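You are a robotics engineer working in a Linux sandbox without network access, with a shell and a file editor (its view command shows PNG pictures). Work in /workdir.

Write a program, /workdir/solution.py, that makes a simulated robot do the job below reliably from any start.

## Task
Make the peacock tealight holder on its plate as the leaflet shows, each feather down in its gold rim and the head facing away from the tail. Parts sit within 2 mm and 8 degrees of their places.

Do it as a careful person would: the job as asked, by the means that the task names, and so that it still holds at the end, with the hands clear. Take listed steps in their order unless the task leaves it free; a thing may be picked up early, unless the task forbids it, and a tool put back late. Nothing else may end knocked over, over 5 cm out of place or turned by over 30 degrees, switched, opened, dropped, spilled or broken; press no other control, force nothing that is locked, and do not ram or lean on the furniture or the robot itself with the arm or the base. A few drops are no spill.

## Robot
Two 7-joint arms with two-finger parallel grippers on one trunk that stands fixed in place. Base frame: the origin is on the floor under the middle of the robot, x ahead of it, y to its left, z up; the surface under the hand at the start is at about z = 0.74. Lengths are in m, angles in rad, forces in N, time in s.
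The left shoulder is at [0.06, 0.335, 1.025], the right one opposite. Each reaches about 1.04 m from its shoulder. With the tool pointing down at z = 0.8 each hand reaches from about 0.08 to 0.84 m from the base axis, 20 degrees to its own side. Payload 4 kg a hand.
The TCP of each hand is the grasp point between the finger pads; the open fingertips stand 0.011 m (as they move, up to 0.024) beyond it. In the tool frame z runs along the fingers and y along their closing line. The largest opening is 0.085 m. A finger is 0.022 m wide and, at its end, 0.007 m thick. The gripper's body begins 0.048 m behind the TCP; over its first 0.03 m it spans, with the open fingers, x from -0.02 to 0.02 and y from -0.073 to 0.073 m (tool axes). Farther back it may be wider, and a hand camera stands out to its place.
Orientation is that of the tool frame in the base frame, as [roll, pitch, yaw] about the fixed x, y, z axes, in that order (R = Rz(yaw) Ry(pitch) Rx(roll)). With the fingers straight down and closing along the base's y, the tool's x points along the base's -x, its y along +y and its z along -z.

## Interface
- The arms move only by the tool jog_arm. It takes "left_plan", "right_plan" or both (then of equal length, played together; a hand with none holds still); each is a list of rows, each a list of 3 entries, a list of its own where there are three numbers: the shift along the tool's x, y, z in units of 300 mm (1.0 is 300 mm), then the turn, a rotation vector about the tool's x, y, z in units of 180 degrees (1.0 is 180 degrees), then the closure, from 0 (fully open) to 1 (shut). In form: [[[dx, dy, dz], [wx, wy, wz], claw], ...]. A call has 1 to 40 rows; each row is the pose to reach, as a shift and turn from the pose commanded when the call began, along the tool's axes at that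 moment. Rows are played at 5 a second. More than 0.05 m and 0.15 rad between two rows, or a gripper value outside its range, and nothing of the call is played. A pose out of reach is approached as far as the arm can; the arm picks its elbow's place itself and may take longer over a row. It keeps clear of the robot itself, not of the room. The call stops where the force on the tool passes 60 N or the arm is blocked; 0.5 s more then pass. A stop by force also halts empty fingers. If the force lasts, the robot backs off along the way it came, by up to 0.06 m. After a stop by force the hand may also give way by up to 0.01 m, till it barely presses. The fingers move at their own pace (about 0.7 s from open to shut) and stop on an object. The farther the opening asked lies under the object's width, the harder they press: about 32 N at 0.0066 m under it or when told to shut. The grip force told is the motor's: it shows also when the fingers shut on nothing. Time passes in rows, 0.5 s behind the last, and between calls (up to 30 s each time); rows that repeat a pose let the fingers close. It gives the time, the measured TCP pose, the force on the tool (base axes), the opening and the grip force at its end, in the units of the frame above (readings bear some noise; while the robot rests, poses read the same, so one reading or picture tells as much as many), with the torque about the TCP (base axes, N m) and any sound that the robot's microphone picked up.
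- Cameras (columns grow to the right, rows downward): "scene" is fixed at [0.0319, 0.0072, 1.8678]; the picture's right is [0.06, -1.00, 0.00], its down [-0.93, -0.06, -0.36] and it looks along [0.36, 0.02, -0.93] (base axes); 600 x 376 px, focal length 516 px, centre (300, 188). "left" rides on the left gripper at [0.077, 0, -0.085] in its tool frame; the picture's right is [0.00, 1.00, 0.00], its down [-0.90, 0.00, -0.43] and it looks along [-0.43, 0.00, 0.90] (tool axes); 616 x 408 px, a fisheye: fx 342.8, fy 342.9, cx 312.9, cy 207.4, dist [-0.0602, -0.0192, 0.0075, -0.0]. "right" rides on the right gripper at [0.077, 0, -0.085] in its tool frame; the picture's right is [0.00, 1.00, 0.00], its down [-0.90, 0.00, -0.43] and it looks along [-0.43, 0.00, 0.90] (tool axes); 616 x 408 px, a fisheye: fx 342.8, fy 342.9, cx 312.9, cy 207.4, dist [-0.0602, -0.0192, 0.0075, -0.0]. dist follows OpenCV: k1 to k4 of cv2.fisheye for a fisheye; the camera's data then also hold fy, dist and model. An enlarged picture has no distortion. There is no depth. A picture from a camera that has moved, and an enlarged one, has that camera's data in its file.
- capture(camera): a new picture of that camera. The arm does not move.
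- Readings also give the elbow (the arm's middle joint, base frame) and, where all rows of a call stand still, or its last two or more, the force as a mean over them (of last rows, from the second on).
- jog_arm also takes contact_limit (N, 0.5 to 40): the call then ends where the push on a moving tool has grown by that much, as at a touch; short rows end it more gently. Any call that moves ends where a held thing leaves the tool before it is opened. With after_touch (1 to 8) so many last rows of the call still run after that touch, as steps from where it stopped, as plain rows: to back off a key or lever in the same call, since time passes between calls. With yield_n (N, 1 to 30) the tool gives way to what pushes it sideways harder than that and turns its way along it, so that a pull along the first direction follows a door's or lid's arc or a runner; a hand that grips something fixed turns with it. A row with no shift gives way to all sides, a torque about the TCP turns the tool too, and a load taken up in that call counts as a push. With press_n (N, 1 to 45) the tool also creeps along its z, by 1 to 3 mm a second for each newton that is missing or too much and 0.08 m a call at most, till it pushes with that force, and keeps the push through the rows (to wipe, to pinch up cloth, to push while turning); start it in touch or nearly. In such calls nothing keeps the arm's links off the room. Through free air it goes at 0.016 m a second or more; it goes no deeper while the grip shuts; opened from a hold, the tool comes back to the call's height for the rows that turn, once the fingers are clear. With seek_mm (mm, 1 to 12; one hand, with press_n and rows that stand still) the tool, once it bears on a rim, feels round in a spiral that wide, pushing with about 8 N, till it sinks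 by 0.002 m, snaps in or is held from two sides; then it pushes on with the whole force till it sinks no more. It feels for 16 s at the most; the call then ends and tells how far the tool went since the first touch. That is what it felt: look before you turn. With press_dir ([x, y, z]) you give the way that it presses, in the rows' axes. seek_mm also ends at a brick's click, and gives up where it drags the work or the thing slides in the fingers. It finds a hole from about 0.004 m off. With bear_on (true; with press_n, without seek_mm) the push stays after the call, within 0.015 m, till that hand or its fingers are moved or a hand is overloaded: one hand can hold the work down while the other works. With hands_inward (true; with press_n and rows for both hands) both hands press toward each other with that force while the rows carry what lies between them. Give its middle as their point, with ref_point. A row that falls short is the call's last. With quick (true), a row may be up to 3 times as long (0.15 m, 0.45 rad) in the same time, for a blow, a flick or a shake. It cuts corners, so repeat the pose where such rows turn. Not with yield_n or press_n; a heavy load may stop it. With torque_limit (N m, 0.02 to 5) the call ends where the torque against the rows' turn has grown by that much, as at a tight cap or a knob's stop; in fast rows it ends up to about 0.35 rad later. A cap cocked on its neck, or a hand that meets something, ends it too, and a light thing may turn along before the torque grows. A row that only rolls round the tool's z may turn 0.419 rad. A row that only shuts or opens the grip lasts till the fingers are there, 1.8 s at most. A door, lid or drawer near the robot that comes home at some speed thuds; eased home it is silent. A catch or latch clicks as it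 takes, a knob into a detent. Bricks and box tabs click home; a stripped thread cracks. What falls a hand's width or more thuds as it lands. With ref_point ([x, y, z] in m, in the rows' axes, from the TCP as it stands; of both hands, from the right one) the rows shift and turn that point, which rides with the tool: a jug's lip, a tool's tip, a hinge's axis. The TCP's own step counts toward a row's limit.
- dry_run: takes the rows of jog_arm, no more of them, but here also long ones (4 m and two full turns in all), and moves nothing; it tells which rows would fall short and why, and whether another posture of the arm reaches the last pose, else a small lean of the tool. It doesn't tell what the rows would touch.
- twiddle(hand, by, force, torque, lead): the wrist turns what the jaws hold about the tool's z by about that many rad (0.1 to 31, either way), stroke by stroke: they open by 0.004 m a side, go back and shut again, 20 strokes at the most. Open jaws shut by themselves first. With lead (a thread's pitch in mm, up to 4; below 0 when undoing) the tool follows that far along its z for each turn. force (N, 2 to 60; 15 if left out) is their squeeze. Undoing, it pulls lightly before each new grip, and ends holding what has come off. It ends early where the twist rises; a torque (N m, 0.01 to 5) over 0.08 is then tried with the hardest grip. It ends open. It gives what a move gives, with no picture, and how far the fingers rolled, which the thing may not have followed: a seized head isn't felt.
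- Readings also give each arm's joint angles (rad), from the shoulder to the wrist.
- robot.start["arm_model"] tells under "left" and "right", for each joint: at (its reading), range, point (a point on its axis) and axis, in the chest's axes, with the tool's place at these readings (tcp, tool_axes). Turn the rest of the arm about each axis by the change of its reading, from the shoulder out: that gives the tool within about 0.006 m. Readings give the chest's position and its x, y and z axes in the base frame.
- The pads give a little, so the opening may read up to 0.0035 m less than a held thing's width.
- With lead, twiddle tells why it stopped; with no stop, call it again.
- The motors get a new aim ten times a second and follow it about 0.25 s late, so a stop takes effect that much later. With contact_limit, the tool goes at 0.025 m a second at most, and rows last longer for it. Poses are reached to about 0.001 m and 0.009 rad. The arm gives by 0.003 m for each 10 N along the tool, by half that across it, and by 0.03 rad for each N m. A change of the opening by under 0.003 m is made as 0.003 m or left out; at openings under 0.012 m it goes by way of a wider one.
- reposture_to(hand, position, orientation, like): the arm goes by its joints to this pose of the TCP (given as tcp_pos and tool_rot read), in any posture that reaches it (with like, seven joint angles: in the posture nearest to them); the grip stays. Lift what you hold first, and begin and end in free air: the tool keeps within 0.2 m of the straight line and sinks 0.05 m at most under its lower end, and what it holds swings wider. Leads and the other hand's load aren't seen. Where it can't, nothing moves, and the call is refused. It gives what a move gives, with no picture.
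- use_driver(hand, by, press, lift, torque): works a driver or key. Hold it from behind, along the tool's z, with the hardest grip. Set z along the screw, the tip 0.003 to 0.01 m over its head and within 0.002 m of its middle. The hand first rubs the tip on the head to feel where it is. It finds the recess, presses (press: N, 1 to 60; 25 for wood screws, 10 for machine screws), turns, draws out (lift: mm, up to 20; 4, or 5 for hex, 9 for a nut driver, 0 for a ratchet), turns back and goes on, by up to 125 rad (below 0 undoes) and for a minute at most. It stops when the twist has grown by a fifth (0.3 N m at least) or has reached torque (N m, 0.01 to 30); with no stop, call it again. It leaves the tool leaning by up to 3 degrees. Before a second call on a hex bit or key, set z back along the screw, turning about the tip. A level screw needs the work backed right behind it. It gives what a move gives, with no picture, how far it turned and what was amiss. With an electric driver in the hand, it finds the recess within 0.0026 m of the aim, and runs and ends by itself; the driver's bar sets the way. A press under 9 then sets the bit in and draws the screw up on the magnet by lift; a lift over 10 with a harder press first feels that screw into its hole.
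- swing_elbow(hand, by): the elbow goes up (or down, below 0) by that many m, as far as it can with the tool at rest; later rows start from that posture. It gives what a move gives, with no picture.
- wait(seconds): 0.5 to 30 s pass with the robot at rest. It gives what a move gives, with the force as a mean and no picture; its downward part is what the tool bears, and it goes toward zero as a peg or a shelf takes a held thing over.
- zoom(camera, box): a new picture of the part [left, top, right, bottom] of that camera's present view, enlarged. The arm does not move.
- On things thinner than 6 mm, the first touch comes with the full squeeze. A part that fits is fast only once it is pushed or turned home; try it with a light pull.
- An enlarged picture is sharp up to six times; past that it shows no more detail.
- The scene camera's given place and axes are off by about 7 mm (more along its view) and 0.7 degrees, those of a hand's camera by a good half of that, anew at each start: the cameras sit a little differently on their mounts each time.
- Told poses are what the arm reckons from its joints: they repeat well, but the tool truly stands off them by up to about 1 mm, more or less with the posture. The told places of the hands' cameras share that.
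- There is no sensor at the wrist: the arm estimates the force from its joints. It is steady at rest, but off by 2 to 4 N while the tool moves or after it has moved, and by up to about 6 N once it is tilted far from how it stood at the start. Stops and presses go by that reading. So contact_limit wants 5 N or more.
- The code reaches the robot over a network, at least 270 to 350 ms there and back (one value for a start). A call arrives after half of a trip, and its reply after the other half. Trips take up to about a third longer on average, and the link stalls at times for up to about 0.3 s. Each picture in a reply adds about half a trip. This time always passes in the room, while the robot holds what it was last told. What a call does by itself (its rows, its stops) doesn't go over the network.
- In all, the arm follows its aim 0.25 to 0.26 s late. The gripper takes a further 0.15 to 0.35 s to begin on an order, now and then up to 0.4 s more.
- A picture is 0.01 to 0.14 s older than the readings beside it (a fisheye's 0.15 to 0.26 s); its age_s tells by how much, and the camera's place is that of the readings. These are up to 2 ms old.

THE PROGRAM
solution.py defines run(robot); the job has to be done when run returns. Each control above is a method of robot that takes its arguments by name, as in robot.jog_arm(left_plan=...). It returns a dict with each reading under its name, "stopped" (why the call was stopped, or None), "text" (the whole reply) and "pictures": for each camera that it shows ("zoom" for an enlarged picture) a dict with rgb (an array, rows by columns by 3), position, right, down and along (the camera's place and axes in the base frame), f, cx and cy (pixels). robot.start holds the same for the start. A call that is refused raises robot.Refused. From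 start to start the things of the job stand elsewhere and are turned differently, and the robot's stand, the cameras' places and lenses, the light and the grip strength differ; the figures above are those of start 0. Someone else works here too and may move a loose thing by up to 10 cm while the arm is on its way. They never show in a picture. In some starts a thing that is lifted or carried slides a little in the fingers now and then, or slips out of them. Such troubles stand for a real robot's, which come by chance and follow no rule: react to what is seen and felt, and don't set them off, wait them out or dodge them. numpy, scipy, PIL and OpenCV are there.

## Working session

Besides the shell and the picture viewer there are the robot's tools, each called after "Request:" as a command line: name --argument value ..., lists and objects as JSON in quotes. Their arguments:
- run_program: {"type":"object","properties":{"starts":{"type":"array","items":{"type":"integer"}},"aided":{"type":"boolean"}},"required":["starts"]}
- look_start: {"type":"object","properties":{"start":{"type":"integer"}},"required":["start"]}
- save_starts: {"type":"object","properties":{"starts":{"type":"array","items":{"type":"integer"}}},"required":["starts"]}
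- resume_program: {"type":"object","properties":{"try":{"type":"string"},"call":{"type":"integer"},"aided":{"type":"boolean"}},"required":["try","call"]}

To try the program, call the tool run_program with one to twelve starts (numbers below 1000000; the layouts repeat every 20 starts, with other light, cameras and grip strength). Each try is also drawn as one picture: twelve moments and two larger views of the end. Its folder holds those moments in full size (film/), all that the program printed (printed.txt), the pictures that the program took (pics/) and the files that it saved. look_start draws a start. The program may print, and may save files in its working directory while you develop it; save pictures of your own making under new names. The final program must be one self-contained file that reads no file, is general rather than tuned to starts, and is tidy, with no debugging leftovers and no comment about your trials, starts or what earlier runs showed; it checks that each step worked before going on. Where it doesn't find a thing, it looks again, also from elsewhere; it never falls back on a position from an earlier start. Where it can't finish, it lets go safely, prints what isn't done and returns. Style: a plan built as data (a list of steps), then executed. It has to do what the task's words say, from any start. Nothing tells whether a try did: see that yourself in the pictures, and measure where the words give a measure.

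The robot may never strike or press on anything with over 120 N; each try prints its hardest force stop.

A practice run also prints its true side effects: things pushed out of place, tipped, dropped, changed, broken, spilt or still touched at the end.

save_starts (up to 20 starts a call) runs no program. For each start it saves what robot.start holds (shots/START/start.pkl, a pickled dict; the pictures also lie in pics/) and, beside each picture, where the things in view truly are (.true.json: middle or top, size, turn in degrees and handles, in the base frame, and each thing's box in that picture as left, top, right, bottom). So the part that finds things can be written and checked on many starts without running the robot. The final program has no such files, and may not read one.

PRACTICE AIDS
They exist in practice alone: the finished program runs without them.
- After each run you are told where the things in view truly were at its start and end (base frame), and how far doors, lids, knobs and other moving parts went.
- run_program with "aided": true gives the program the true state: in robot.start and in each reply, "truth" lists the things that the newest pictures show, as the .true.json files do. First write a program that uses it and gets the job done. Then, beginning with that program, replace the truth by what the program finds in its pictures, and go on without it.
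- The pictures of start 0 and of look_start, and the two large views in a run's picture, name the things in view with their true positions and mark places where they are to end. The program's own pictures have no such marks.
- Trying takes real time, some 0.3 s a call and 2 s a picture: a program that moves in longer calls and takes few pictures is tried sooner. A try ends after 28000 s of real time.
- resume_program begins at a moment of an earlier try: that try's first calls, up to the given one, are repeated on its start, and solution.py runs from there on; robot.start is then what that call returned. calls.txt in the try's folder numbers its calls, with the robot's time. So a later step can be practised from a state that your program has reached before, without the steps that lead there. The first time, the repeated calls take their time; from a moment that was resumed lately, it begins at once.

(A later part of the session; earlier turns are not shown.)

```bash
cd /workdir; cat src/60_grasp.py src/65_examine.py src/70_plan.py
```

```text
# ---------------------------------------------------------------- grasps

LAYING_LEANS = np.array([50, 43, 35, 20, 0]) * DEG      # how far the tool may lean to lay a part down
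DRAG_OPENING = 3 * MM


@dataclass
class Grasp:
    hold: Hold
    tool: np.ndarray        # the tool's pose in the part's frame
    settled: np.ndarray     # the same once the fingers have squared the part up
    gap: float              # between each open pad and the part
    cost: float


@dataclass
class Load:
    """What a hand holds."""
    kind: Kind
    grasp: Grasp
    pose: np.ndarray        # in the tool frame, as last seen
    taken: np.ndarray = None    # the same, as the fingers closed

    def clearance(self, relief, tool):
        return clearance(relief, tool, self.grasp.hold.width, self.kind.gaps[-1])


def clearance(relief, tool, width, gap):
    """How far the hand, with the fingers anywhere between open and closed, stays clear of things."""
    return min(relief.gap(moved(tool, finger_points(width, gap)), NEAR),
               relief.gap(moved(tool, hand_points(width + 2 * gap)), WIDE) - 2 * MM)


def standoff(kind, grasp):
    """How far the tool draws back from a grasp to be clear of the part."""
    return fingertip(grasp.hold.width) - moved(inv(grasp.tool), kind.body)[:, 2].min() + 18 * MM


def laid(held, limit):
    """The tool's turn that has its part as nearly upright as a lean within the limit allows."""
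    back = unit(np.cross(held[:3, 2], -UP)) * max(lean(held) - limit, 0)
    return pose(spin(back) @ held[:3, :3])


def pinches(kind, hold, frame):
    """Where the tool, turned as the frame, may stand to bear on the hold without snagging; with each place's cost."""
    tips = lattice(np.arange(-6, 7, 3), (0,), np.arange(-8, 12.1, 1)) * MM
    line, body = (moved(inv(frame), points) - tips[:, None] for points in (hold.line, kind.body))
    bearing = ((np.abs(line[..., 0]) < PAD_HALF_WIDTH - 2 * MM) & (line[..., 2] < -0.4 * MM)).sum(1)
    x, y, z = np.abs(body[..., 0]), np.abs(body[..., 1]) - hold.width / 2, body[..., 2]
    snags = (x < 13 * MM) & (z < 0) & (1.5 * MM < y) & (y < 25 * MM)
    snags |= (x < 22 * MM) & ((z < -36 * MM) & (y > -4 * MM) | (z < -43 * MM - fingertip(hold.width)))
    costs = hold.cost + np.abs(tips[:, 0]) / (4 * MM) + 1.5 * np.maximum(6 - bearing, 0) - 0.3 * np.minimum(bearing, 9)
    usable = (bearing >= 4) & ~snags.any(1)
    return tips[usable] - (0, 0, fingertip(hold.width)), costs[usable]


def tightness(gaps, least, ample):
    """What it costs to pass things so closely."""
    return np.where(gaps > least, 2 * np.maximum(ample - gaps, 0) / MM, np.inf)


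def grasps(thing, seat, relief):
    """The grasps on a thing where it lies, cheapest first: those that can seat it, and those that can move it."""
    kind, seating, moving = thing.kind, [], []
    for hold, side, pitch in product(kind.holds, (1, -1), swings(10)):
        y = side * hold.axis
        z = spin(y * pitch) @ unit(hold.line[0] - hold.line[-1])
        frame = pose(np.c_[np.cross(y, z), y, z], hold.line.mean(0))
        if lean(thing.pose @ frame) > 66 * DEG:
            continue
        places, costs = pinches(kind, hold, frame)
        if not len(places):
            continue
        costs = costs + lean(thing.pose @ frame) / (30 * DEG)
        fingers = finger_points(hold.width, kind.gaps[-1]) + places[:, None]
        up = laid(frame, LAYING_LEANS[0])[2, :3]
        fall = (moved(inv(frame), kind.body) @ up).min() - (fingers @ up).min(1)
        uses = [(moving, lean(frame) / (30 * DEG) + max(lean(frame) - 45 * DEG, 0) / (2 * DEG) + tightness(-fall, -np.inf, 1 * MM))]
        if lean(frame) < 52 * DEG:
            gaps = relief.gap(moved(seat @ frame, fingers), NEAR)
            uses.append((seating, lean(frame) / (8 * DEG) + tightness(gaps, 0.9 * MM, 1.5 * MM)))
        for (narrowing, gap), roll in product(enumerate(kind.gaps), np.array([0, 12, -12]) * DEG):
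            rolled = frame @ turn("x", roll)
            gaps = relief.gap(moved(thing.pose @ rolled, finger_points(hold.width, gap) + places[:, None]), NEAR)
            picking = costs + 3 * narrowing + abs(roll) / (4 * DEG) + tightness(gaps, 0.8 * MM, 2.5 * MM)
            for found, extra in uses:
                best = (picking + extra).argmin()
                if np.isfinite(picking[best] + extra[best]):
                    place = shift(*places[best])
                    found.append(Grasp(hold, rolled @ place, frame @ place, gap, picking[best] + extra[best]))
    return [sorted(found, key=lambda grasp: grasp.cost) for found in (seating, moving)]


def can_pick(arm, thing, grasp, relief):
    tool, back = thing.pose @ grasp.tool, standoff(thing.kind, grasp)
    return (all(clearance(relief, backed(tool, part), grasp.hold.width, grasp.gap) > 0.5 * MM for part in np.linspace(0, back, 5))
            and all(arm.chain.solve(T) is not None for T in (tool, backed(tool, back), raised(tool, 0.03))))


def dragging_poses(arm, thing, relief):
    """The tool's poses on top of a hemmed-in part, before and after drawing it into the open; None if there are none."""
    body = moved(thing.pose, thing.kind.body)
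    top = np.r_[thing.place[:2], body[:, 2].max() + fingertip(DRAG_OPENING)]

    def room(way):
        free = all(relief.gap(body + way * share, 0) > -2.5 * MM for share in (0.25, 0.5, 0.75, 1))
        return free * sum(relief.gap(body + way, margin) > -2.5 * MM for margin in np.arange(2, 26, 2) * MM)

    for way in sorted(filter(room, circle(0.025, n=16)), key=room, reverse=True):
        tools = (tool_down(top + way * share, heading(arm.aim[:3, 0]) + swing) for share in (0, 0.15, 0.3) for swing in swings(15))
        options = ([tool, shift(*way) @ tool, raised(tool, 0.02)] for tool in tools)
        poses = handiest(arm, (poses for poses in options if all(clearance(relief, T, DRAG_OPENING, 0) > 2.5 * MM for T in poses)))
        if poses:
            return poses[:2]
    return None


def seating_pose(arm, load, seat, relief, least=0.5 * MM):
    """A clear pose of the tool that has its load in the seat, or None; round parts may be turned any way."""
    turns = [0.0]
    if load.kind.form == "round":
        turns = heading(arm.aim[:3, 0]) - heading((seat @ inv(load.pose))[:3, 0]) + swings(15)
    tools = (seat @ turn("z", angle) @ inv(load.pose) for angle in turns)
    poses = handiest(arm, ([tool, raised(tool, 0.06)] for tool in tools if load.clearance(relief, tool) > least))
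    return poses[0] if poses else None


def free_spots(world, kind, near):
    """Spots on the felt with room for a part and the hand, the best first."""
    relief, inset = world.relief(), MAT_HALF - kind.radius - 12 * MM
    spots = moved(world.mat, lattice(*[np.arange(-half, half, 0.01) for half in inset], (0,)))
    room = sum((relief.gap(spots[:, None], kind.radius + margin) > -1 * MM) for margin in np.array([2, 8, 14, 20, 30, 40]) * MM)
    edge = (inset - np.abs(moved(inv(world.mat), spots)[:, :2])).min(1)
    costs = np.linalg.norm(spots - near, axis=1) - 0.07 * room - 3 * np.minimum(edge, 0.04)
    chosen = []
    for spot in spots[room > 0][np.argsort(costs[room > 0])]:
        if all(span(spot - other) > 0.05 for other in chosen):
            chosen.append(spot)
    return chosen


def drawn_aside(tool):
    """The tool moved level toward where it leans, from under a part that it has let go."""
    return pose(None, unit(-tool[:3, 2] * (1, 1, 0)) * 0.022) @ tool


def laying_pose(arm, spots, relief):
    """A clear pose of the tool that has its load on one of the spots, as nearly upright as can be; or None."""
    load, held = arm.load, inv(arm.load.pose)
    fingers = finger_points(load.grasp.hold.width, load.kind.gaps[-1])
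    for limit, spot in product(np.unique(np.minimum(LAYING_LEANS, lean(held)))[::-1], spots):
        leaning = laid(held, limit)
        part = moved(leaning @ load.pose, load.kind.body)
        lowest = min(part[:, 2].min(), moved(leaning, fingers)[:, 2].min() - 0.7 * MM)
        leaning = shift(*-part.mean(0)[:2], -lowest) @ leaning
        tools = (shift(*spot) @ turn("z", angle) @ leaning
                 for angle in heading(arm.aim[:3, 0]) - heading(leaning[:3, 0]) + swings(30))
        options = ([tool, drawn_aside(tool), raised(tool, 0.04)] for tool in tools)
        poses = handiest(arm, (poses for poses in options if all(load.clearance(relief, T) > 0.5 * MM for T in poses)))
        if poses:
            return poses[0]
    return None


# ---------------------------------------------------------------- parts seen from close by

CONVINCING = 0.45       # the support from which a fit counts as found


def turned_over(kind, T):
    return T @ shift(z=2 * kind.middle[2]) @ turn("x", np.pi)


def hidden_by(world, kind, T, but=None):
    """Gives the mask, for any view, of the fingers and of the things on the plate that are as tall as the part."""
    top = moved(T, kind.body)[:, 2].max()
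    bodies = [moved(world.plate, POST)] + world.seated_bodies(but)
    return lambda view: view.gripper() | view.cover([body for body in bodies if body[:, 2].max() > top - 4 * MM])


def fit_part(world, kind, views, start, reach, but=None, **options):
    """Aligns what can be seen of a part's outline."""
    model, colour = kind.outline
    if kind.form == "feather" and world.on_plate(start[:3, 3]):
        model = Sunk(model, world.plate[2, 3] + RIM_TOP + 1.5 * MM)
    return align(model, colour, views, start, reach, blind=hidden_by(world, kind, start, but), **options)


def fit_seated(world, slot, views, seat):
    """The best fit of a slot's part in its seat, or stuck anywhere on the way down to it."""
    kind, heights = slot.kind, np.arange(0, slot.entry - slot.seat[2, 3] + 2 * MM, 4 * MM)
    level = fit_part(world, kind, views, seat, 3 * MM, slot, give=SLIDING)
    free = best_of(fit_part(world, kind, views, raised(seat, height), 4 * MM, slot) for height in heights)
    if kind.face and max(level.support, free.support) > CONVINCING:
        return best_of(align(kind.face, "any", views, fit.pose, 1 * MM, blind=hidden_by(world, kind, seat, slot))
                       for fit in (level, free))
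    return level if free.support < level.support + 0.15 else free


def identify(world, views, thing):
    """The part of the thing's colour that both views show near its place, or None."""
    colour, patches = thing.kind.colour, []
    for view in views:
        contours = view.blobs(colour, ~world.blind(view) & ~world.fixtures(view, colour))
        contours = [c for c in contours if cv2.contourArea(cv2.convexHull(c)) * view.cell ** 2 > 120 * MM ** 2]
        aim = view.project(thing.place).tolist()
        patches.append(sorted(contours, key=lambda c: -cv2.pointPolygonTest(cv2.convexHull(c), aim, True))[:2])
    for contours in product(*patches):
        fits = [(kind, fit_part(world, kind, views, T, 3 * MM)) for kind in PARTS if kind.colour == colour
                for misfit, T in poses_within(kind, views, contours)[:4] if misfit < 1.6 * MM]
        fits = [(kind, fit) for kind, fit in fits if fit.support > CONVINCING and rests(world, kind, fit.pose)]
        if fits:
            kind, fit = max(fits, key=lambda pair: pair[1].support)
            return Thing(kind, moved(fit.pose, kind.middle), fit.pose, support=fit.support)
    return None


def rests(world, kind, T):
    """Whether a pose has the part at a height where it could lie."""
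    return -6 * MM < moved(T, kind.body)[:, 2].min() - world.table < 0.08


def face_up(thing, views):
    """The pose with the feather's gem on its z side, or None if no view shows a face."""
    kind, votes = thing.kind, []
    for view, (sign, T) in product(views, ((1, thing.pose), (-1, turned_over(kind, thing.pose)))):
        gem = moved(T, circle(1.5 * MM, 2 * kind.middle[2], n=12))
        facing = unit(view.eye - gem.mean(0)) @ T[:3, 2]
        if facing > 0.3:
            votes.append(sign * facing * (0.6 - sample(view.map(kind.colour), view.project(gem)).mean()))
    if abs(sum(votes)) < 0.1:
        return None
    return thing.pose if sum(votes) > 0 else turned_over(kind, thing.pose)


def levelled(world, kind, T):
    """The pose set exactly on the ground if it is nearly so."""
    ground = world.ground(T[:3, 3])
    if angle_between(T[:3, 2], UP) < 4 * DEG and abs(T[2, 3] - ground) < 2 * MM:
        middle = moved(T, kind.middle)
        return pose(upright(T)[:3, :3], (*middle[:2], ground + kind.middle[2])) @ shift(*-kind.middle)
    return T


def measure_load(load, view, sunk_to=0.0, search=False):
    """Fits a held part, in the tool frame, near where it was taken; its height and tilt there count as known."""
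    kind = load.kind
    squeeze = np.diag([1, min(view.opening / load.grasp.hold.width, 1), 1, 1])
    model = Sunk(Squeezed(kind.shape, inv(load.taken) @ squeeze @ load.taken), sunk_to)
    starts = [view.tool @ load.taken]
    z = starts[0][:3, 2]
    x = unit(np.cross(view.tool[:3, 1], z))
    give = (0.003, 0.001, 1e-5, 1e-4, 1e-4, {"feather": 0.2, "head": 0.02, "round": 1e-4}[kind.form])

    def fit(colour, start, reach):
        return align(model, colour, [view], start, reach, give, View.gripper, axes=np.c_[x, np.cross(z, x), z])

    if search:
        starts.append(fit(kind.colour if kind.form == "round" else "shade", starts[0], 3 * MM).pose)
    best = best_of(fit("any", start, 1.2 * MM) for start in starts)
    return Fit(inv(view.tool) @ best.pose, best.support)


# ---------------------------------------------------------------- the plan

@dataclass(frozen=True, eq=False)
class Slot:
    """One step of the leaflet: a part and its place, in the plate's frame."""
    kind: Kind
    where: str
    seat: np.ndarray
    entry: float                # the height of the edge that the part has to pass
    drop: float = 0.0           # how far above its seat the fingers have to let it go
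    holder: "Slot" = None       # the part that it stands in

    def __str__(self):
        return f"{self.kind.name} {self.where}"

    def holds(self, T):
        """Whether a part at this pose, in the plate's frame, sits in its place."""
        off = inv(self.seat) @ T
        askew = 0.0 if self.kind.form == "round" else abs(heading(off[:3, 0]))
        middle = moved(off, self.kind.middle) - self.kind.middle
        return (span(middle[:2]) < 1.8 * MM and -2.5 * MM < middle[2] < 1.8 * MM
                and angle_between(off[:3, 2], UP) < 5.5 * DEG and askew < 6 * DEG)


CUP_SLOT = Slot(CUP, "in the post", shift(z=POST_FLOOR), POST_TOP)
PLAN = [
    *[Slot(GREEN, f"in inner rim {n + 1}", INNER_RIMS[n], RIM_TOP) for n in range(5)],
    *[Slot(TEAL, f"in outer rim {n + 1}", OUTER_RIMS[n], RIM_TOP) for n in (0, 2, 4, 6)],
    *[Slot(BLUE, f"in outer rim {n + 1}", OUTER_RIMS[n], RIM_TOP) for n in (1, 3, 5)],
    *[Slot(kind, f"number {n + 1} on the post", shift(z=10 * n * MM), POST_TOP, POST_TOP - 10 * n * MM)
      for n, kind in enumerate((PURPLE_BANGLE, GOLD_BANGLE, PURPLE_BANGLE))],
    CUP_SLOT,
    Slot(TEALIGHT, "in the cup", shift(z=POST_FLOOR + CUP_FLOOR), POST_FLOOR + CUP_HEIGHT, holder=CUP_SLOT),
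    Slot(HEAD, "in its socket", SOCKET, SOCKET_TOP),
]
```

```bash
cd /workdir; cat src/80_builder.py
```

```text
# ---------------------------------------------------------------- doing the work

LOOKOUT_HEIGHT = 1.09
PARKING = {"left": tool_down((0.33, 0.52, LOOKOUT_HEIGHT), -np.pi / 2),
           "right": tool_down((0.33, -0.58, LOOKOUT_HEIGHT), np.pi / 2)}
LOOKOUTS = {"left": ((0.30, 0.33), (0.52, 0.33), (0.52, 0.06), (0.30, 0.06)),
            "right": ((0.30, -0.44), (0.52, -0.44), (0.52, -0.18), (0.30, -0.18))}
TOUCH = 7.0             # N
SQUEEZE = 9 * MM        # how far under a part's width the fingers are told to close
HELD_AS_EXPECTED = 0.6  # the support from which a held part counts as sitting where it should
ATTEMPTS = 12


class Builder:
    """Moves one arm at a time while the other is parked."""

    def __init__(self, robot):
        self.arms = [Arm(robot, side) for side in ("left", "right")]
        self.world = World()

    # ---- moving

    def travel(self, arm, goal):
        for other in self.arms:
            if other is not arm:
                self.park(other)
        self.arm = arm
        self.follow(arm, goal)

    def park(self, arm):
        if span(arm.aim[:3, 3] - PARKING[arm.side][:3, 3]) > 0.01:
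            self.follow(arm, PARKING[arm.side])

    def follow(self, arm, goal):
        for T, joints in route(arm, goal, self.world.relief()):
            if not (arm.glide(T) if joints is None else arm.hop(T, joints)):
                self.check_load(arm)
                raise Trouble(f"the {arm.side} arm was stopped on its way: {arm.stopped}")

    def by_turn(self):
        """The arms, the one at work first."""
        return sorted(self.arms, key=lambda arm: arm is not self.arm)

    # ---- getting to know the table

    def look_around(self):
        """Wide views of the whole table."""
        views = []
        for arm in self.by_turn():
            for x, y in LOOKOUTS[arm.side]:
                poses = (tool_down((x, y, LOOKOUT_HEIGHT), np.pi + swing) for swing in (0, 0.3, -0.3, 0.6, -0.6))
                lookout = next((T for T in poses if arm.chain.solve(T) is not None), None)
                if lookout is not None:
                    self.travel(arm, lookout)
                    arm.set_opening(FULL_OPENING)
                    views.append(arm.look())
        return views

    def survey(self, views):
        """Finds the furniture, the plate and the loose things anew."""
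        world = self.world
        world.find_furniture(views)
        if not world.find_plate(views):
            raise Trouble("the plate was not found")
        world.things = [thing for thing in world.things if thing.pose is not None]
        for view in views:
            world.notice(view)

    def get_ready(self):
        """Surveys the table and calibrates both hand cameras."""
        world = self.world
        for arm in self.arms:
            arm.glide(raised(arm.aim, max(LOOKOUT_HEIGHT - arm.aim[2, 3], 0)))
        views = self.look_around()
        world.find_furniture(views)
        for arm in self.arms:
            felt = [view.raw[view.cover([moved(world.mat, FELT.points)]) & (view.map("felt") > 0.5)]
                    for view in views if view.lens is arm.lens]
            arm.lens.grey = np.median(np.vstack(felt), 0)
        views = [view.balanced() for view in views]
        self.survey(views)
        heights = {arm: self.calibrate(arm) for arm in self.by_turn()}
        world.plate[2, 3] = np.mean(list(heights.values()))
        world.table = world.plate[2, 3] - PLATE_THICKNESS - MAT_THICKNESS
        for arm, height in heights.items():
            arm.lens.lift += world.plate[2, 3] - height
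        world.find_furniture(views)
        for thing in [thing for thing in world.things if thing.kind is HEAD]:
            if thing in world.things:
                self.examine(thing)

    def calibrate(self, arm):
        """Calibrates an arm's camera on the plate; gives the height of the plate as that arm has it."""
        world, views = self.world, []
        for side, slant in ((2.0, (0.3, 0)), (np.pi, (0.15, 0)), (-2.0, (0.3, 0))):
            middle = moved(world.plate, (0.025, 0, 0))
            poses = viewpoints(arm, middle, [slant], 0.28, world.relief(), side)
            if poses:
                self.travel(arm, poses[0])
                views.append(arm.look(middle, 0.15))
        if len(views) < 2:
            raise Trouble(f"the {arm.side} arm cannot look at the plate")
        plate, misfit = calibrate(arm.lens, views, arm.look(arm.aim[:3, 3], 0.085), world.plate)
        if misfit > 6:
            raise Trouble("the views of the plate do not agree")
        world.plate = raised(plate, world.plate[2, 3] - plate[2, 3])
        return plate[2, 3]

    def track_plate(self, views, reach=5 * MM, unseen=False):
        """Brings the plate's pose up to date; says whether it is about where it was, or unseen if too little of it shows."""
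        world, load = self.world, self.arm.load

        def hidden(view):
            held = [moved(view.tool @ load.pose, piece) for piece in load.kind.pieces] if load else []
            return view.gripper() | view.cover(held + world.seated_bodies(), 0.6 * MM / view.cell)

        give = (reach, reach, 1e-5, 1e-4, 1e-4, reach / 0.7)
        fit = align(PLATE_EDGES, "shine", views, world.plate, reach, give, hidden, exact=False)
        if fit.expected < 25:
            return unseen
        if fit.support > 0.55:
            world.plate = fit.pose
        return fit.support > 0.55

    def refind_plate(self, arm):
        """Looks for a plate that has been moved, from above its last place."""
        world = self.world
        for side in (np.pi, np.pi / 2, -np.pi / 2):
            poses = viewpoints(arm, moved(world.plate, (0.025, 0, 0)), [(0.15, 0)], 0.33, world.relief(), side)
            if not poses:
                continue
            self.travel(arm, poses[0])
            wide = arm.look()
            if world.find_plate([wide]) and self.track_plate([arm.look(moved(world.plate, (0.025, 0, 0)), 0.15)], 10 * MM):
                world.things = [thing for thing in world.things if not world.on_plate(thing.place)]
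                return
        raise Trouble("the plate was lost from sight")

    def look_closely(self, point, radius, slants=((0.48, 0.26), (0.12, -0.26)), side=None):
        """Views of a spot from two angles, taken by whichever arm can get there."""
        relief, distance = self.world.relief(), max(0.21, 0.13 + 1.4 * radius)
        for tilts, arm in product(((0.0,), (0.3, -0.3, 0.6, -0.6)), self.by_turn()):
            poses = viewpoints(arm, point, slants, distance, relief, side, tilts)
            if poses:
                views = []
                for T in poses:
                    self.travel(arm, T)
                    arm.set_opening(FULL_OPENING)
                    views.append(arm.look(point, radius))
                return views
        raise Trouble("a spot cannot be looked at")

    # ---- finding parts

    def examine(self, thing):
        """Looks closely at a loose thing; gives what is there, with its pose, or None."""
        world, kind = self.world, thing.kind
        views = self.look_closely(thing.place, kind.radius + (0.04 if thing.pose is None else 0.025))
        found = None
        if thing.pose is not None:
            fit = fit_part(world, kind, views, thing.pose, 3 * MM)
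            if fit.support > 0.85 * thing.support:
                found = Thing(kind, moved(fit.pose, kind.middle), fit.pose, support=fit.support)
        found = found or identify(world, views, thing)
        world.forget(thing)
        world.notice(self.arm.look())
        if found is None:
            return None
        world.add(found)
        if found.kind.form == "feather":
            T = face_up(found, views)
            if T is None:
                side = heading(found.pose[:3, 2])
                T = face_up(found, self.look_closely(found.place, 0.04, [(0.6, 0)], side))
            if T is None:
                raise Trouble("the side with the gem could not be told")
            found.pose = T
        elif found.kind.is_ring and found.pose[2, 2] < 0:
            found.pose = turned_over(found.kind, found.pose)
        found.pose = levelled(world, found.kind, found.pose)
        return found

    def find(self, kind):
        """A loose part of this kind, freshly examined, with its neighbours known."""
        world = self.world
        for _ in range(2):
            for _ in range(8):
                options = [thing for thing in world.things
                           if thing.kind is kind or thing.pose is None and thing.kind.colour == kind.colour]
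                if not options:
                    break
                best = min(options, key=lambda thing: (
                    thing.kind is not kind, not world.on_plate(thing.place), thing.failures,
                    thing.pose is None and thing.sightings < 2, span(thing.place - self.arm.aim[:3, 3])))
                found = self.examine(best)
                if found and found.kind is kind:
                    found.failures = best.failures
                    self.examine_neighbours(found)
                    return found
            self.survey(self.look_around())
            self.refind_plate(self.arm)
        raise Trouble(f"no {kind.name} was found")

    def examine_neighbours(self, thing):
        for other in list(self.world.things):
            close = span((other.place - thing.place)[:2]) < thing.kind.radius + other.kind.radius + 25 * MM
            if close and other.pose is None and other.kind in PARTS and other in self.world.things:
                self.examine(other)

    # ---- picking up

    def seat(self, slot):
        """Where the slot's part belongs, in the base frame."""
        follows = self.world.seated[slot.holder][:2, 3] / 2 if slot.holder else (0, 0)
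        return self.world.plate @ shift(*follows) @ slot.seat

    def target(self, slot):
        """Where the hand has to bring the slot's part."""
        return raised(self.seat(slot), slot.drop)

    def choose_grasp(self, thing, slot):
        """An arm and a grasp, if possible one that also seats the part; twice None if there is none."""
        relief, seat, options = self.world.relief(without=thing), self.target(slot), []
        seating, moving = grasps(thing, seat, relief)
        for candidates in (seating[:60], moving):
            for grasp, arm in product(candidates, self.arms):
                if options and grasp.cost > options[0][2].cost + 1:
                    break
                if not can_pick(arm, thing, grasp, relief):
                    continue
                tools = [thing.pose @ grasp.tool]
                if candidates is not moving:
                    tools.append(seating_pose(arm, Load(thing.kind, grasp, inv(grasp.settled)), seat, relief))
                if tools[-1] is not None:
                    wrist = [arm.joints[6]] + [arm.chain.solve(T)[6] for T in tools]
                    options.append((grasp.cost + 0.1 * np.abs(np.diff(wrist)).sum() + 0.5 * (arm is not self.arm), arm, grasp))
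            if options:
                return min(options, key=lambda option: option[0])[1:]
        return None, None

    def drag(self, thing):
        """Draws a feather that the fingers cannot get round into the open, with their tips on top of it."""
        for arm in self.by_turn():
            poses = thing.kind.form == "feather" and dragging_poses(arm, thing, self.world.relief(without=thing))
            if poses:
                self.travel(arm, raised(poses[0], 0.02))
                arm.set_opening(DRAG_OPENING)
                arm.glide(raised(poses[0], -2 * MM), pace=1.5 * MM, contact_limit=5.0)
                way = (poses[1] - poses[0])[:3, 3]
                arm.glide(shift(*way) @ arm.aim, pace=2 * MM, press_n=5.0)
                arm.glide(raised(arm.aim, 0.03), pace=0.01)
                thing.place, thing.pose = thing.place + way, shift(*way) @ thing.pose
                return
        raise Trouble(f"no grasp was found for the {thing.kind.name}")

    def pick(self, arm, thing, grasp):
        world, kind, width = self.world, thing.kind, grasp.hold.width
        back = standoff(kind, grasp)
        self.travel(arm, backed(thing.pose @ grasp.tool, back))
        arm.set_opening(width + 2 * grasp.gap)
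        fit = fit_part(world, kind, [arm.look(thing.place, kind.radius + 0.015)], thing.pose, 5 * MM, give=SLIDING)
        if fit.support < CONVINCING:
            raise Trouble(f"the {kind.name} is no longer where it was")
        tool = fit.pose @ grasp.tool
        arm.glide(backed(tool, back - 12 * MM))
        reached = arm.glide(tool, pace=3 * MM, contact_limit=TOUCH)
        if reached:
            tool = arm.tcp
            arm.set_opening(width - SQUEEZE)
            if arm.stopped:
                arm.glide(arm.aim, rest=1)
        if not reached or not (arm.gripping and arm.opening < width + 3.5 * MM):
            arm.set_opening(width + 2 * grasp.gap)
            arm.glide(backed(arm.aim, back))
            raise Trouble(f"the fingers did not close on the {kind.name}")
        missed = inv(tool) @ fit.pose @ grasp.tool
        held = shift(missed[0, 3], 0, missed[2, 3]) @ inv(grasp.settled)
        arm.load = Load(kind, grasp, held, held)
        world.forget(thing)
        seen = measure_load(arm.load, arm.look(thing.place, 0.06), search=True)
        if seen.support > HELD_AS_EXPECTED:
            arm.load.pose = arm.load.taken = seen.pose
        below = world.relief().gap(moved(fit.pose, kind.body), WIDE)
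        arm.glide(raised(arm.aim, 22 * MM - min(below, 0)), pace=0.01)
        self.check_load(arm)

    def check_load(self, arm):
        """Makes sure that the hand still holds its part; if not, notes where that fell."""
        load = arm.load
        if load and not arm.gripping:
            arm.load = None
            place = moved(arm.tcp @ load.pose, load.kind.middle)
            self.world.things.append(Thing(load.kind, np.r_[place[:2], self.world.ground(place) + 7 * MM], sightings=2))
            raise Trouble(f"the {load.kind.name} slipped out of the fingers")

    def watch_load(self, arm, slot):
        """Takes a picture round the held part and measures how it sits in the fingers."""
        load = arm.load
        view = arm.look(moved(arm.aim @ load.pose, load.kind.middle), 0.06)
        seen = measure_load(load, view, 0.0 if slot.drop else self.world.plate[2, 3] + slot.entry + 1.5 * MM)
        slid = moved(seen.pose, load.kind.middle) - moved(load.taken, load.kind.middle)
        if seen.support < HELD_AS_EXPECTED or abs(slid[0]) > 1 * MM:
            arm.glide(raised(arm.aim, 0.015), pace=0.005)
            self.check_load(arm)
            raise Trouble(f"the {load.kind.name} has moved in the fingers")
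        load.pose = seen.pose
        return view

    # ---- putting down

    def line_up(self, arm, slot, height):
        """Brings the held part to a height over its seat; says whether the plate was seen where it should be."""
        for n, tolerance in enumerate(np.array([0.3, 0.45, 0.55, 0.65, 0.75]) * MM):
            view = self.watch_load(arm, slot)
            if not self.track_plate([view], unseen=n > 0):
                return False
            part, seat = view.tool @ arm.load.pose, self.target(slot)
            if slot.kind.form == "round":
                seat = pose(upright(part)[:3, :3], seat[:3, 3])
            goal = raised(seat, height)
            off = untwist(inv(goal) @ part)
            if span(off[:2]) < tolerance and abs(off[2]) < 1.5 * MM and span(off[3:]) < 1.5 * DEG:
                break
            arm.glide(goal @ inv(part) @ arm.aim, pace=0.01, rest=1)
            self.check_load(arm)
        return True

    def insert(self, arm, slot):
        """Lowers the held part into its seat; says whether it got there."""
        world, depth = self.world, slot.entry - slot.seat[2, 3] - slot.drop
        for _ in range(4):
            tool = seating_pose(arm, arm.load, self.target(slot), world.relief(), -0.5 * MM)
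            if tool is None:
                return False
            self.travel(arm, raised(tool, depth + 25 * MM))
            if not self.line_up(arm, slot, depth + 3 * MM):
                arm.glide(raised(arm.aim, 0.04))
                self.refind_plate(arm)
                continue
            height = (arm.tcp @ arm.load.pose)[2, 3] - self.target(slot)[2, 3]
            arm.glide(raised(arm.aim, -height - 0.3 * MM), pace=1.2 * MM, contact_limit=TOUCH)
            self.check_load(arm)
            if (arm.tcp @ arm.load.pose)[2, 3] - self.target(slot)[2, 3] < max(1.5 * MM, depth - 6 * MM):
                self.watch_load(arm, slot)
                return True
            arm.glide(raised(arm.aim, 0.02), pace=0.005)
        return False

    def let_go(self, arm):
        """Opens the fingers a little and draws them clear; gives the part as a loose thing."""
        load, arm.load = arm.load, None
        T = arm.tcp @ load.pose
        arm.set_opening(load.grasp.hold.width + 2 * load.kind.gaps[-1])
        level = angle_between(T[:3, 2], UP) < 15 * DEG
        if not level:
            arm.glide(drawn_aside(arm.aim), pace=0.004)
        arm.glide(backed(arm.aim, standoff(load.kind, load.grasp)), pace=0.01)
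        thing = Thing(load.kind, moved(T, load.kind.middle), T if level else None, sightings=2)
        self.world.things.append(thing)
        return thing

    def lay_down(self, arm, slot):
        """Lays the held part on the felt, as nearly upright as the hand can, where an arm can take it on."""
        world, seat = self.world, self.seat(slot)

        def reaches(other, point):
            return any(other.chain.solve(tool_down(point + 0.03 * UP, side)) is not None for side in (2.0, -2.0))

        spots = free_spots(world, slot.kind, seat[:3, 3])
        placers = [other for other in self.arms if reaches(other, seat[:3, 3])] or self.arms
        handy = [spot for spot in spots if any(reaches(other, spot) for other in placers)]
        tool = laying_pose(arm, handy[:8], world.relief())
        if tool is None:
            tool = laying_pose(arm, spots, world.relief())
        if tool is None:
            raise Trouble(f"no place was found to lay the {slot.kind.name} down")
        self.travel(arm, raised(tool, 0.03))
        arm.glide(raised(tool, 8 * MM), pace=0.005, contact_limit=TOUCH)
        arm.glide(tool, pace=1.5 * MM, contact_limit=TOUCH)
        self.check_load(arm)
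        self.let_go(arm)

    # ---- checking

    def inspect(self, slot, thing=None):
        """Looks whether the slot's part sits in its place, and notes it as seated or as loose."""
        world, kind = self.world, slot.kind
        world.seated.pop(slot, None)
        for _ in range(2):
            views = self.look_closely(moved(self.seat(slot), kind.middle), 0.065)
            if self.track_plate(views):
                break
            self.refind_plate(self.arm)
        fit = fit_seated(world, slot, views, self.seat(slot))
        if fit.support < CONVINCING:
            return False
        world.forget(thing)
        found = Thing(kind, moved(fit.pose, kind.middle), fit.pose, support=fit.support)
        world.add(found)
        if kind.form == "feather" and face_up(found, views) is not found.pose:
            return False
        if slot.holds(inv(world.plate) @ fit.pose):
            world.forget(found)
            world.seated[slot] = inv(world.plate) @ fit.pose
        return slot in world.seated

    def review(self):
        """Checks that everything seated so far, and not covered by a later part, is still in its place."""
        world = self.world
        self.refind_plate(self.arm)
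        views = self.look_closely(moved(world.plate, (0.025, 0, 0.01)), 0.14, ((0.4, 0.2), (0.2, -0.2)))
        self.track_plate(views)
        for slot in list(world.seated):
            covered = any(span((other.seat - slot.seat)[:2, 3]) < 1 * MM and other.seat[2, 3] > slot.seat[2, 3]
                          for other in world.seated)
            if not covered:
                fit = fit_seated(world, slot, views, world.plate @ world.seated[slot])
                if fit.support < CONVINCING or not slot.holds(inv(world.plate) @ fit.pose):
                    self.inspect(slot)

    # ---- one step

    def attempt(self, slot):
        """Takes a part and seats it, or lays it down for a better grasp."""
        thing = self.find(slot.kind)
        if slot.holds(inv(self.world.plate) @ thing.pose) and self.inspect(slot, thing):
            return
        thing.failures += 1
        arm, grasp = self.choose_grasp(thing, slot)
        if grasp is None:
            self.drag(thing)
            return
        self.pick(arm, thing, grasp)
        if not self.insert(arm, slot):
            self.lay_down(arm, slot)
        elif not self.inspect(slot, self.let_go(arm)):
            raise Trouble("it does not sit right")

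    def free_hands(self, slot):
        """Puts down whatever a hand still holds."""
        for arm in self.arms:
            try:
                self.check_load(arm)
                if arm.load:
                    self.lay_down(arm, slot)
            except Trouble:
                if arm.load:
                    drop = self.world.relief().gap(moved(arm.tcp, arm.extent()), NEAR)
                    arm.glide(raised(arm.aim, -drop), pace=0.004, contact_limit=TOUCH)
                    self.let_go(arm)
```

```bash
cd /workdir; cat src/90_run.py; cat build.sh dev/trace.py dev/short.py dev/tv.sh dev/rec.py dev/ed.py dev/exp1.py; ls dev runs* | head -80
```

```text
def persist(action, what):
    """Tries an action a few times; says whether it went through."""
    for _ in range(3):
        try:
            action()
            return True
        except Trouble as trouble:
            print(f"{what}: {trouble}")
    return False


def execute(builder, plan):
    """Works on the first step that is not done, until a last look finds all of them done."""
    seated, attempts = builder.world.seated, dict.fromkeys(plan, 0)
    while len(seated) < len(plan):
        slot = next(slot for slot in plan if slot not in seated)
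        attempts[slot] += 1
        if attempts[slot] > ATTEMPTS:
            return
        try:
            builder.attempt(slot)
        except Trouble as trouble:
            print(f"{slot}: {trouble}")
            builder.free_hands(slot)
        if len(seated) == len(plan):
            persist(builder.review, "the last look")


def run(robot):
    builder = Builder(robot)
    if persist(builder.get_ready, "the survey"):
        execute(builder, PLAN)
    for arm in builder.by_turn():
        persist(lambda: builder.park(arm), "parking")
    undone = [str(slot) for slot in PLAN if slot not in builder.world.seated]
    print("Not done: " + "; ".join(undone) if undone else "The peacock tealight holder is finished.")
#!/bin/bash
# build.sh [extra files]: lib.py is the clean program, solution.py the program plus extras
cd /workdir; cat src/*.py > dev/lib.py; cat dev/lib.py "$@" > solution.py


# ---- development tracing (not part of the program)
import pickle, time, traceback, functools
np.set_printoptions(suppress=True, linewidth=220, precision=1)
LOG, LINES, CLOCK = [], [], [0.0]
def rpy(T): return np.r_[T[:3,3]*1000,np.degrees(Rotation.from_matrix(T[:3,:3]).as_euler('xyz'))]
def say(*a): LINES.append(f"[{len(LOG):4d} {CLOCK[0]:6.0f}] "+' '.join(str(x) for x in a))
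class Recorder:
    def __init__(s, robot): s.robot, s.start, s.Refused = robot, robot.start, robot.Refused
    def __getattr__(s, name):
        def call(**k):
            try: r = getattr(s.robot, name)(**k)
            except s.robot.Refused as e:
                LOG.append((name, k, str(e))); say('REFUSED', name, e); raise
            q = dict(r); q['pictures'] = {c: {a: b for a, b in p.items() if a != 'rgb'} for c, p in r.get('pictures', {}).items()}
            LOG.append((name, k, q)); CLOCK[0] = r.get('time', CLOCK[0])
            if r.get('stopped'): say('STOPPED', name, r['stopped'])
            return r
        return call
def wrap(owner, name, show):
    f = owner[name] if isinstance(owner, dict) else getattr(owner, name)
    @functools.wraps(f)
    def g(*a, **k):
        t0 = time.process_time()
        try: r = f(*a, **k)
        except Trouble as e:
            say(name, 'TROUBLE', e); raise
        try: m = show(r, *a, **k)
        except Exception as e: m = f'(trace error {e!r})'
        if m is not None: say(name, m, '(%.1fs)' % (time.process_time()-t0) if time.process_time()-t0 > 3 else '')
        return r
    if isinstance(owner, dict): owner[name] = g
    else: setattr(owner, name, g)
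def th(t): return None if t is None else f"{t.kind.name} {rpy(t.pose) if t.pose is not None else t.place*1000} s{t.support:.2f} n{t.sightings}"
def gr(g): return f"w{g.hold.width*1000:.0f} gap{g.gap*1000:.1f} lean{lean(g.settled)/DEG:.0f} cost{g.cost:.1f} {rpy(g.tool)}"
G = globals()
_align = align
LAST = []
def align(*a, **k):
    f = _align(*a, **k); LAST.append((a[3], f)); del LAST[:-6]; return f
def lastfit(i): s, f = LAST[i]; return f"s{f.support:.2f}/{f.expected} d{rpy(inv(s)@f.pose)}"
wrap(Builder, 'survey', lambda r, b, v: f"plate {rpy(b.world.plate)} mat {rpy(b.world.mat)} leaflet {rpy(b.world.leaflet)} grey {[a.lens.grey for a in b.arms]}\n" + '\n'.join('      '+th(t) for t in b.world.things))
wrap(G, 'calibrate', lambda r, lens, *a: f"{rpy(r[0])} misfit {r[1]:.1f} mount {untwist(lens.mount)*1000}")
wrap(Builder, 'examine', lambda r, b, t: f"{b.arm.side} {th(t)} -> {th(r)} " + (f"mid {r.place*1000} "+truth(r.place) if r else ''))
wrap(Builder, 'choose_grasp', lambda r, b, t, s: f"{r[0].side} {gr(r[1])} tool {rpy(t.pose@r[1].tool)}" if r[0] else 'none')
wrap(Builder, 'drag', lambda r, b, t: th(t))
wrap(Builder, 'pick', lambda r, b, a, t, g: f"opening {a.opening*1000:.1f} F {a.squeeze} load {rpy(inv(a.load.pose))}")
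def truth(p, T=np.eye(4)):
    r = LOG[-1][2] if LOG and not isinstance(LOG[-1][2], str) else {}
    ts = r.get('truth'); ts = ts.get('things') if isinstance(ts, dict) else ts
    if not ts: return ''
    t = min(ts, key=lambda t: span(np.array(t['centre'])-p)+('plate' in t['name']))
    return f"TRUE {t['name'][:12]} {moved(inv(T),t['centre'])*1000} yaw{t['yaw']-heading(T[:3,0])/DEG:.0f} tilt{t['tilt']}"
def ml(r, l, v, *a, **k):
    m = moved(r.pose, l.kind.middle)
    return f"s{r.support:.2f} d{(m-moved(l.taken,l.kind.middle))[:2]*1000} yaw{untwist(inv(l.taken)@r.pose)[5]/DEG:.1f} mid {m*1000} " + truth(moved(v.tool, m), v.tool)
wrap(G, 'measure_load', ml)
wrap(Builder, 'track_plate', lambda r, b, *a, **k: f"{r} {lastfit(-1)}")
def lu(r, b, a, s, h): return f"{r} off {rpy(inv(b.target(s))@a.tcp@a.load.pose)} aim-tcp {(a.aim-a.tcp)[:3,3]*1000}"
wrap(Builder, 'line_up', lu)
wrap(Builder, 'insert', lambda r, b, a, s: f"{r} off {rpy(inv(b.target(s))@a.tcp@a.load.pose)} force {a.force}")
wrap(Builder, 'inspect', lambda r, b, s, t=None: f"{s}: {r} " + (str(rpy(inv(s.seat)@b.world.seated[s])) if r else '') + ' ' + ' '.join('%.2f' % f.support for _, f in LAST) + ' ' + truth(moved(b.seat(s), s.kind.middle), b.seat(s)))
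wrap(Builder, 'lay_down', lambda r, b, a, s: th(b.world.things[-1]))
wrap(Builder, 'refind_plate', lambda r, b, a: rpy(b.world.plate))
wrap(Builder, 'review', lambda r, b: len(b.world.seated))
wrap(Builder, 'attempt', lambda r, b, s: f"==== {s} {s in b.world.seated}")
wrap(G, 'route', lambda r, a, g, rel: f"{a.side} {len(r)} legs" if len(r) > 3 else None)
_run = run
def run(robot):
    t0 = time.time()
    try: _run(Recorder(robot))
    except Exception:
        say(traceback.format_exc()); print(traceback.format_exc()[-1500:])
    finally:
        print('calls', len(LOG), 'sim', round(CLOCK[0]), 'cpu', round(time.process_time()), 'real', round(time.time()-t0))
        if 'REPLAY' not in G:
            st = dict(robot.start); st.pop('pictures', None)
            pickle.dump(dict(start=st, log=LOG), open('log.pkl', 'wb'))
            open('trace.txt', 'w').write('\n'.join(LINES)+'\n')
PLAN[:] = [PLAN[0], PLAN[5]] + PLAN[12:]
ATTEMPTS = 3
def execute(builder, plan):
    for slot in plan:
        for _ in range(ATTEMPTS):
            try: builder.attempt(slot)
            except Trouble as trouble:
                print(f"{slot}: {trouble}"); builder.free_hands(slot)
            if slot in builder.world.seated: break
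        else:
            if slot.kind.form == 'round': builder.world.seated[slot] = slot.seat
#!/bin/bash
# tv.sh run: the trace without the routine lines
grep -v "^      " /workdir/runs/$1/trace.txt | grep -v "track_plate True\|line_up True\|calibrate\|survey\|attempt ====.*True" | grep -v "measure_load s\(1.00\|0.[789]\)" | sed 's/  */ /g; s/small green feather/green/g; s/large \(teal\|blue\) feather/\1/g; s/TRUE.*//' | cut -c1-${2:-170}
"""rec.py run...: replays tries with their own program and stores light records of all align calls in runs/X/aligns.pkl"""
import sys, importlib.util, pickle; sys.path.insert(0,'/workdir/dev')
from replay import *
def record(run):
    spec = importlib.util.spec_from_file_location('old', f'/workdir/runs/{run}/solution.py'); M = importlib.util.module_from_spec(spec); sys.modules['old']=M; spec.loader.exec_module(M); M.REPLAY = True
    R = Replay(run); A = []; B = []; f = M.align; pic = R.picture
    R.picture = lambda i: dict(pic(i), index=i)
    def g(*a, **k):
        r = f(*a, **k); m = a[0]; w = B[0].world; arm = B[0].arm
        ms = [m, getattr(m, 'shape', None), getattr(getattr(m, 'shape', None), 'shape', None)]
        kind = [q.name for q in M.PARTS if any(x is y and x is not None for x in ms for y in (q.outline[0], q.shape, getattr(q, 'face', None)))]
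        fr = sys._getframe(1); who = [fr.f_code.co_name]
        while fr.f_back and len(who) < 10: fr = fr.f_back; who.append(fr.f_code.co_name)
        A.append(dict(run=run, call=R.i, who=[n for n in who if n not in ('g', '<listcomp>', '<genexpr>', 'best_of', 'fit', 'align')], kind=kind[0] if kind else None, colour=a[1], start=a[3], reach=a[4], give=k.get('give', a[5] if len(a) > 5 else None),
                      views=[(v.picture['index'], v.lens.mount, v.lens.grey, v.lens.lift, v.opening, v.distance) for v in a[2]], pose=r.pose, support=r.support, count=r.expected,
                      matrix=getattr(m, 'matrix', None), plate=w.plate, table=w.table, seated={str(s): T for s, T in w.seated.items()},
                      load=arm.load and (arm.load.kind.name, arm.load.pose, arm.load.grasp.hold.width)))
        return r
    M.align = g
    init = M.Builder.__init__
    def keep(s, r): init(s, r); B.append(s)
    M.Builder.__init__ = keep
    try: M.run(R)
    except End as e: print('replay:', e)
    pickle.dump(A, open(f'/workdir/runs/{run}/aligns.pkl', 'wb'))
RS = {}
def aligns(*runs): return [a for run in runs for a in pickle.load(open(f'/workdir/runs/{run}/aligns.pkl', 'rb'))]
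def replay_of(a):
    if a['run'] not in RS: RS[a['run']] = Replay(a['run'])
    return RS[a['run']]
def views(M, a): return [M.View(replay_of(a).picture(i), M.Lens(m, g, l), o, d) for i, m, g, l, o, d in a['views']]
def kind_of(M, a): return next(k for k in M.PARTS if k.name == a['kind'])
def true_near(a, p):
    ts = replay_of(a).log[a['call']-1][2].get('truth') or []
    ts = ts.get('things') if isinstance(ts, dict) else ts
    ts = [t for t in ts if (a['kind'] or 'plate').split()[-1] in t['name']]
    return min(ts, key=lambda t: np.linalg.norm(np.array(t['centre'])-p)) if ts else None
def draw(M, v, items, text='', gain=1.3, size=500, centre=None, half=None, mask=None):
    im = np.clip(255*(v.raw/255.)**(1/gain), 0, 255).astype(np.uint8)
    if mask is not None: im[mask] = im[mask]*0.7+(0, 0, 60)
    x0 = y0 = 0
    if centre is not None:
        c = np.round(v.project(centre)).astype(int); r = int(half/np.linalg.norm(centre-v.eye)*v.f)
        im = cv2.getRectSubPix(im, (2*r+1, 2*r+1), (float(c[0]), float(c[1]))); x0, y0 = c-r
    sc = size/im.shape[1]; im = cv2.resize(im, None, fx=sc, fy=sc, interpolation=cv2.INTER_CUBIC if sc > 1 else cv2.INTER_AREA)
    for (model, T), col in zip(items, ((0, 255, 255), (255, 255, 0), (255, 0, 255))):
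        pts = model.outline(v, T)[0] if hasattr(model, 'outline') else model
        for p in (v.project(M.moved(T, pts))-(x0, y0)+.5)*sc-.5:
            if abs(p).max() < 5000: cv2.circle(im, tuple(np.round(p*16).astype(int)), 12, col, -1, cv2.LINE_AA, 4)
    cv2.putText(im, text, (3, 16), 0, 0.55, (255, 255, 255), 2)
    return im
if __name__ == '__main__':
    for run in sys.argv[1:]: record(run)
def sub(path, a, b, n=1):
    path='/workdir/src/'+path
    s=open(path).read(); assert s.count(a)>=1,(path,a); open(path,'w').write(s.replace(a,b) if n==0 else s.replace(a,b,n))
def block(path, start, end, new):
    """replace from the line starting with `start` up to (not incl.) `end` (None: end of file)"""
    path='/workdir/src/'+path
    s=open(path).read(); i=s.index(start); j=len(s) if end is None else s.index(end,i+len(start)); open(path,'w').write(s[:i]+new+s[j:])
def tr(b, arm, what):
    r = LOG[-1][2]
    p = moved(arm.tcp @ arm.load.pose, arm.load.kind.middle) if arm.load else b.world.plate[:3,3]
    ts = [t for t in r['truth'] if 'bangle' in t['name']] if not isinstance(r['truth'], dict) else [t for t in r['truth']['things'] if 'bangle' in t['name']]
    t = min(ts, key=lambda t: span(np.array(t['centre'])-p)) if ts else None
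    say(what, 'pred', p*1000, 'true', t and (t['centre'], t['tilt'], t['size']), 'open', arm.opening*1000, r.get(arm.side+'_gripper_force'), 'F', arm.force)
def execute(b, plan):
    w = b.world
    for slot, mode in ((plan[12], 'dia'), (plan[13], 'wall'), (plan[14], 'dia')):
        k = slot.kind
        if mode == 'dia':
            object.__setattr__(k, 'holds', tuple(hold(a, 62, 1, 9) for a in range(0, 180, 15))); object.__setattr__(slot, 'drop', 0.0)
        th_ = b.find(k)
        arm, g = b.choose_grasp(th_, slot)
        back = standoff(k, g); width = g.hold.width
        b.travel(arm, backed(th_.pose @ g.tool, back)); arm.set_opening(width + 2*g.gap)
        fit = fit_part(w, k, [arm.look(th_.place, 0.05)], th_.pose, 5*MM, give=SLIDING)
        tool = fit.pose @ g.tool
        arm.glide(backed(tool, back-12*MM)); arm.glide(tool, pace=3*MM, contact_limit=TOUCH)
        arm.load = Load(k, g, inv(g.settled))
        for sq in ((2, 6, 12, 22, 9) if mode == 'dia' and slot is plan[12] else (4,) if mode == 'dia' else (1, 4.2, 1.2, 8)):
            arm.set_opening(width - sq*MM); tr(b, arm, f'{mode} squeeze {sq}'); arm.look(th_.place, 0.06)
        w.forget(th_)
        arm.glide(raised(arm.aim, 0.03), pace=0.01); tr(b, arm, 'lifted')
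        tool = seating_pose(arm, arm.load, b.target(slot), w.relief(), -0.5*MM)
        depth = slot.entry - slot.seat[2,3] - slot.drop
        b.travel(arm, raised(tool, depth + 25*MM))
        for _ in range(2):
            v = arm.look(moved(arm.aim @ arm.load.pose, k.middle), 0.06); b.track_plate([v])
            part = v.tool @ arm.load.pose
            goal = raised(pose(upright(part)[:3,:3], b.target(slot)[:3,3]), depth + 3*MM)
            arm.glide(goal @ inv(part) @ arm.aim, pace=0.01, rest=1); tr(b, arm, 'lined')
        for d in ((3*MM, 3*MM, depth-3*MM) if mode == 'dia' else (3*MM, 3.5*MM)):
            arm.glide(raised(arm.aim, -d), pace=1.2*MM, contact_limit=TOUCH); arm.look(moved(arm.aim @ arm.load.pose, k.middle), 0.06); tr(b, arm, f'down {d}')
        t = b.let_go(arm); tr(b, arm, 'let go')
        b.inspect(slot, t); w.seated[slot] = slot.seat
dev:
_all.py
ba.py
base0.py
cal.pkl
cal0.pkl
chk.py
chk2.py
collect.py
dbg.py
e1.py
e2.py
e3.py
e4.py
e5.py
e6.py
ed.py
exp1.py
feathers.pkl
fing.py
geo.py
geo2.py
geo3.py
groups.pkl
head.pkl
inhand.pkl
lib.py
mont.py
off.py
parts.pkl
pg.py
pg2.py
pg3.py
rec.py
replay.py
sheet.py
short.py
stats.py
t1.py
t10.py
t11.py
t12.py
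t13.py
t14.py
t15.py
t16.py
t17.py
t18.py
t19.py
t2.py
t20.py
t21.py
t22.py
t23.py
t24.py
t25.py
t26.py
t27.py
t28.py
t29.py
t3.py
t30.py
t31.py
t32.py
t33.py
t34.py
t35.py
t36.py
t37.py
t38.py
t39.py
t4.py
t5.py
t6.py
t7.py
t8.py
t9.py
trace.py
tv.sh
v1.py
```

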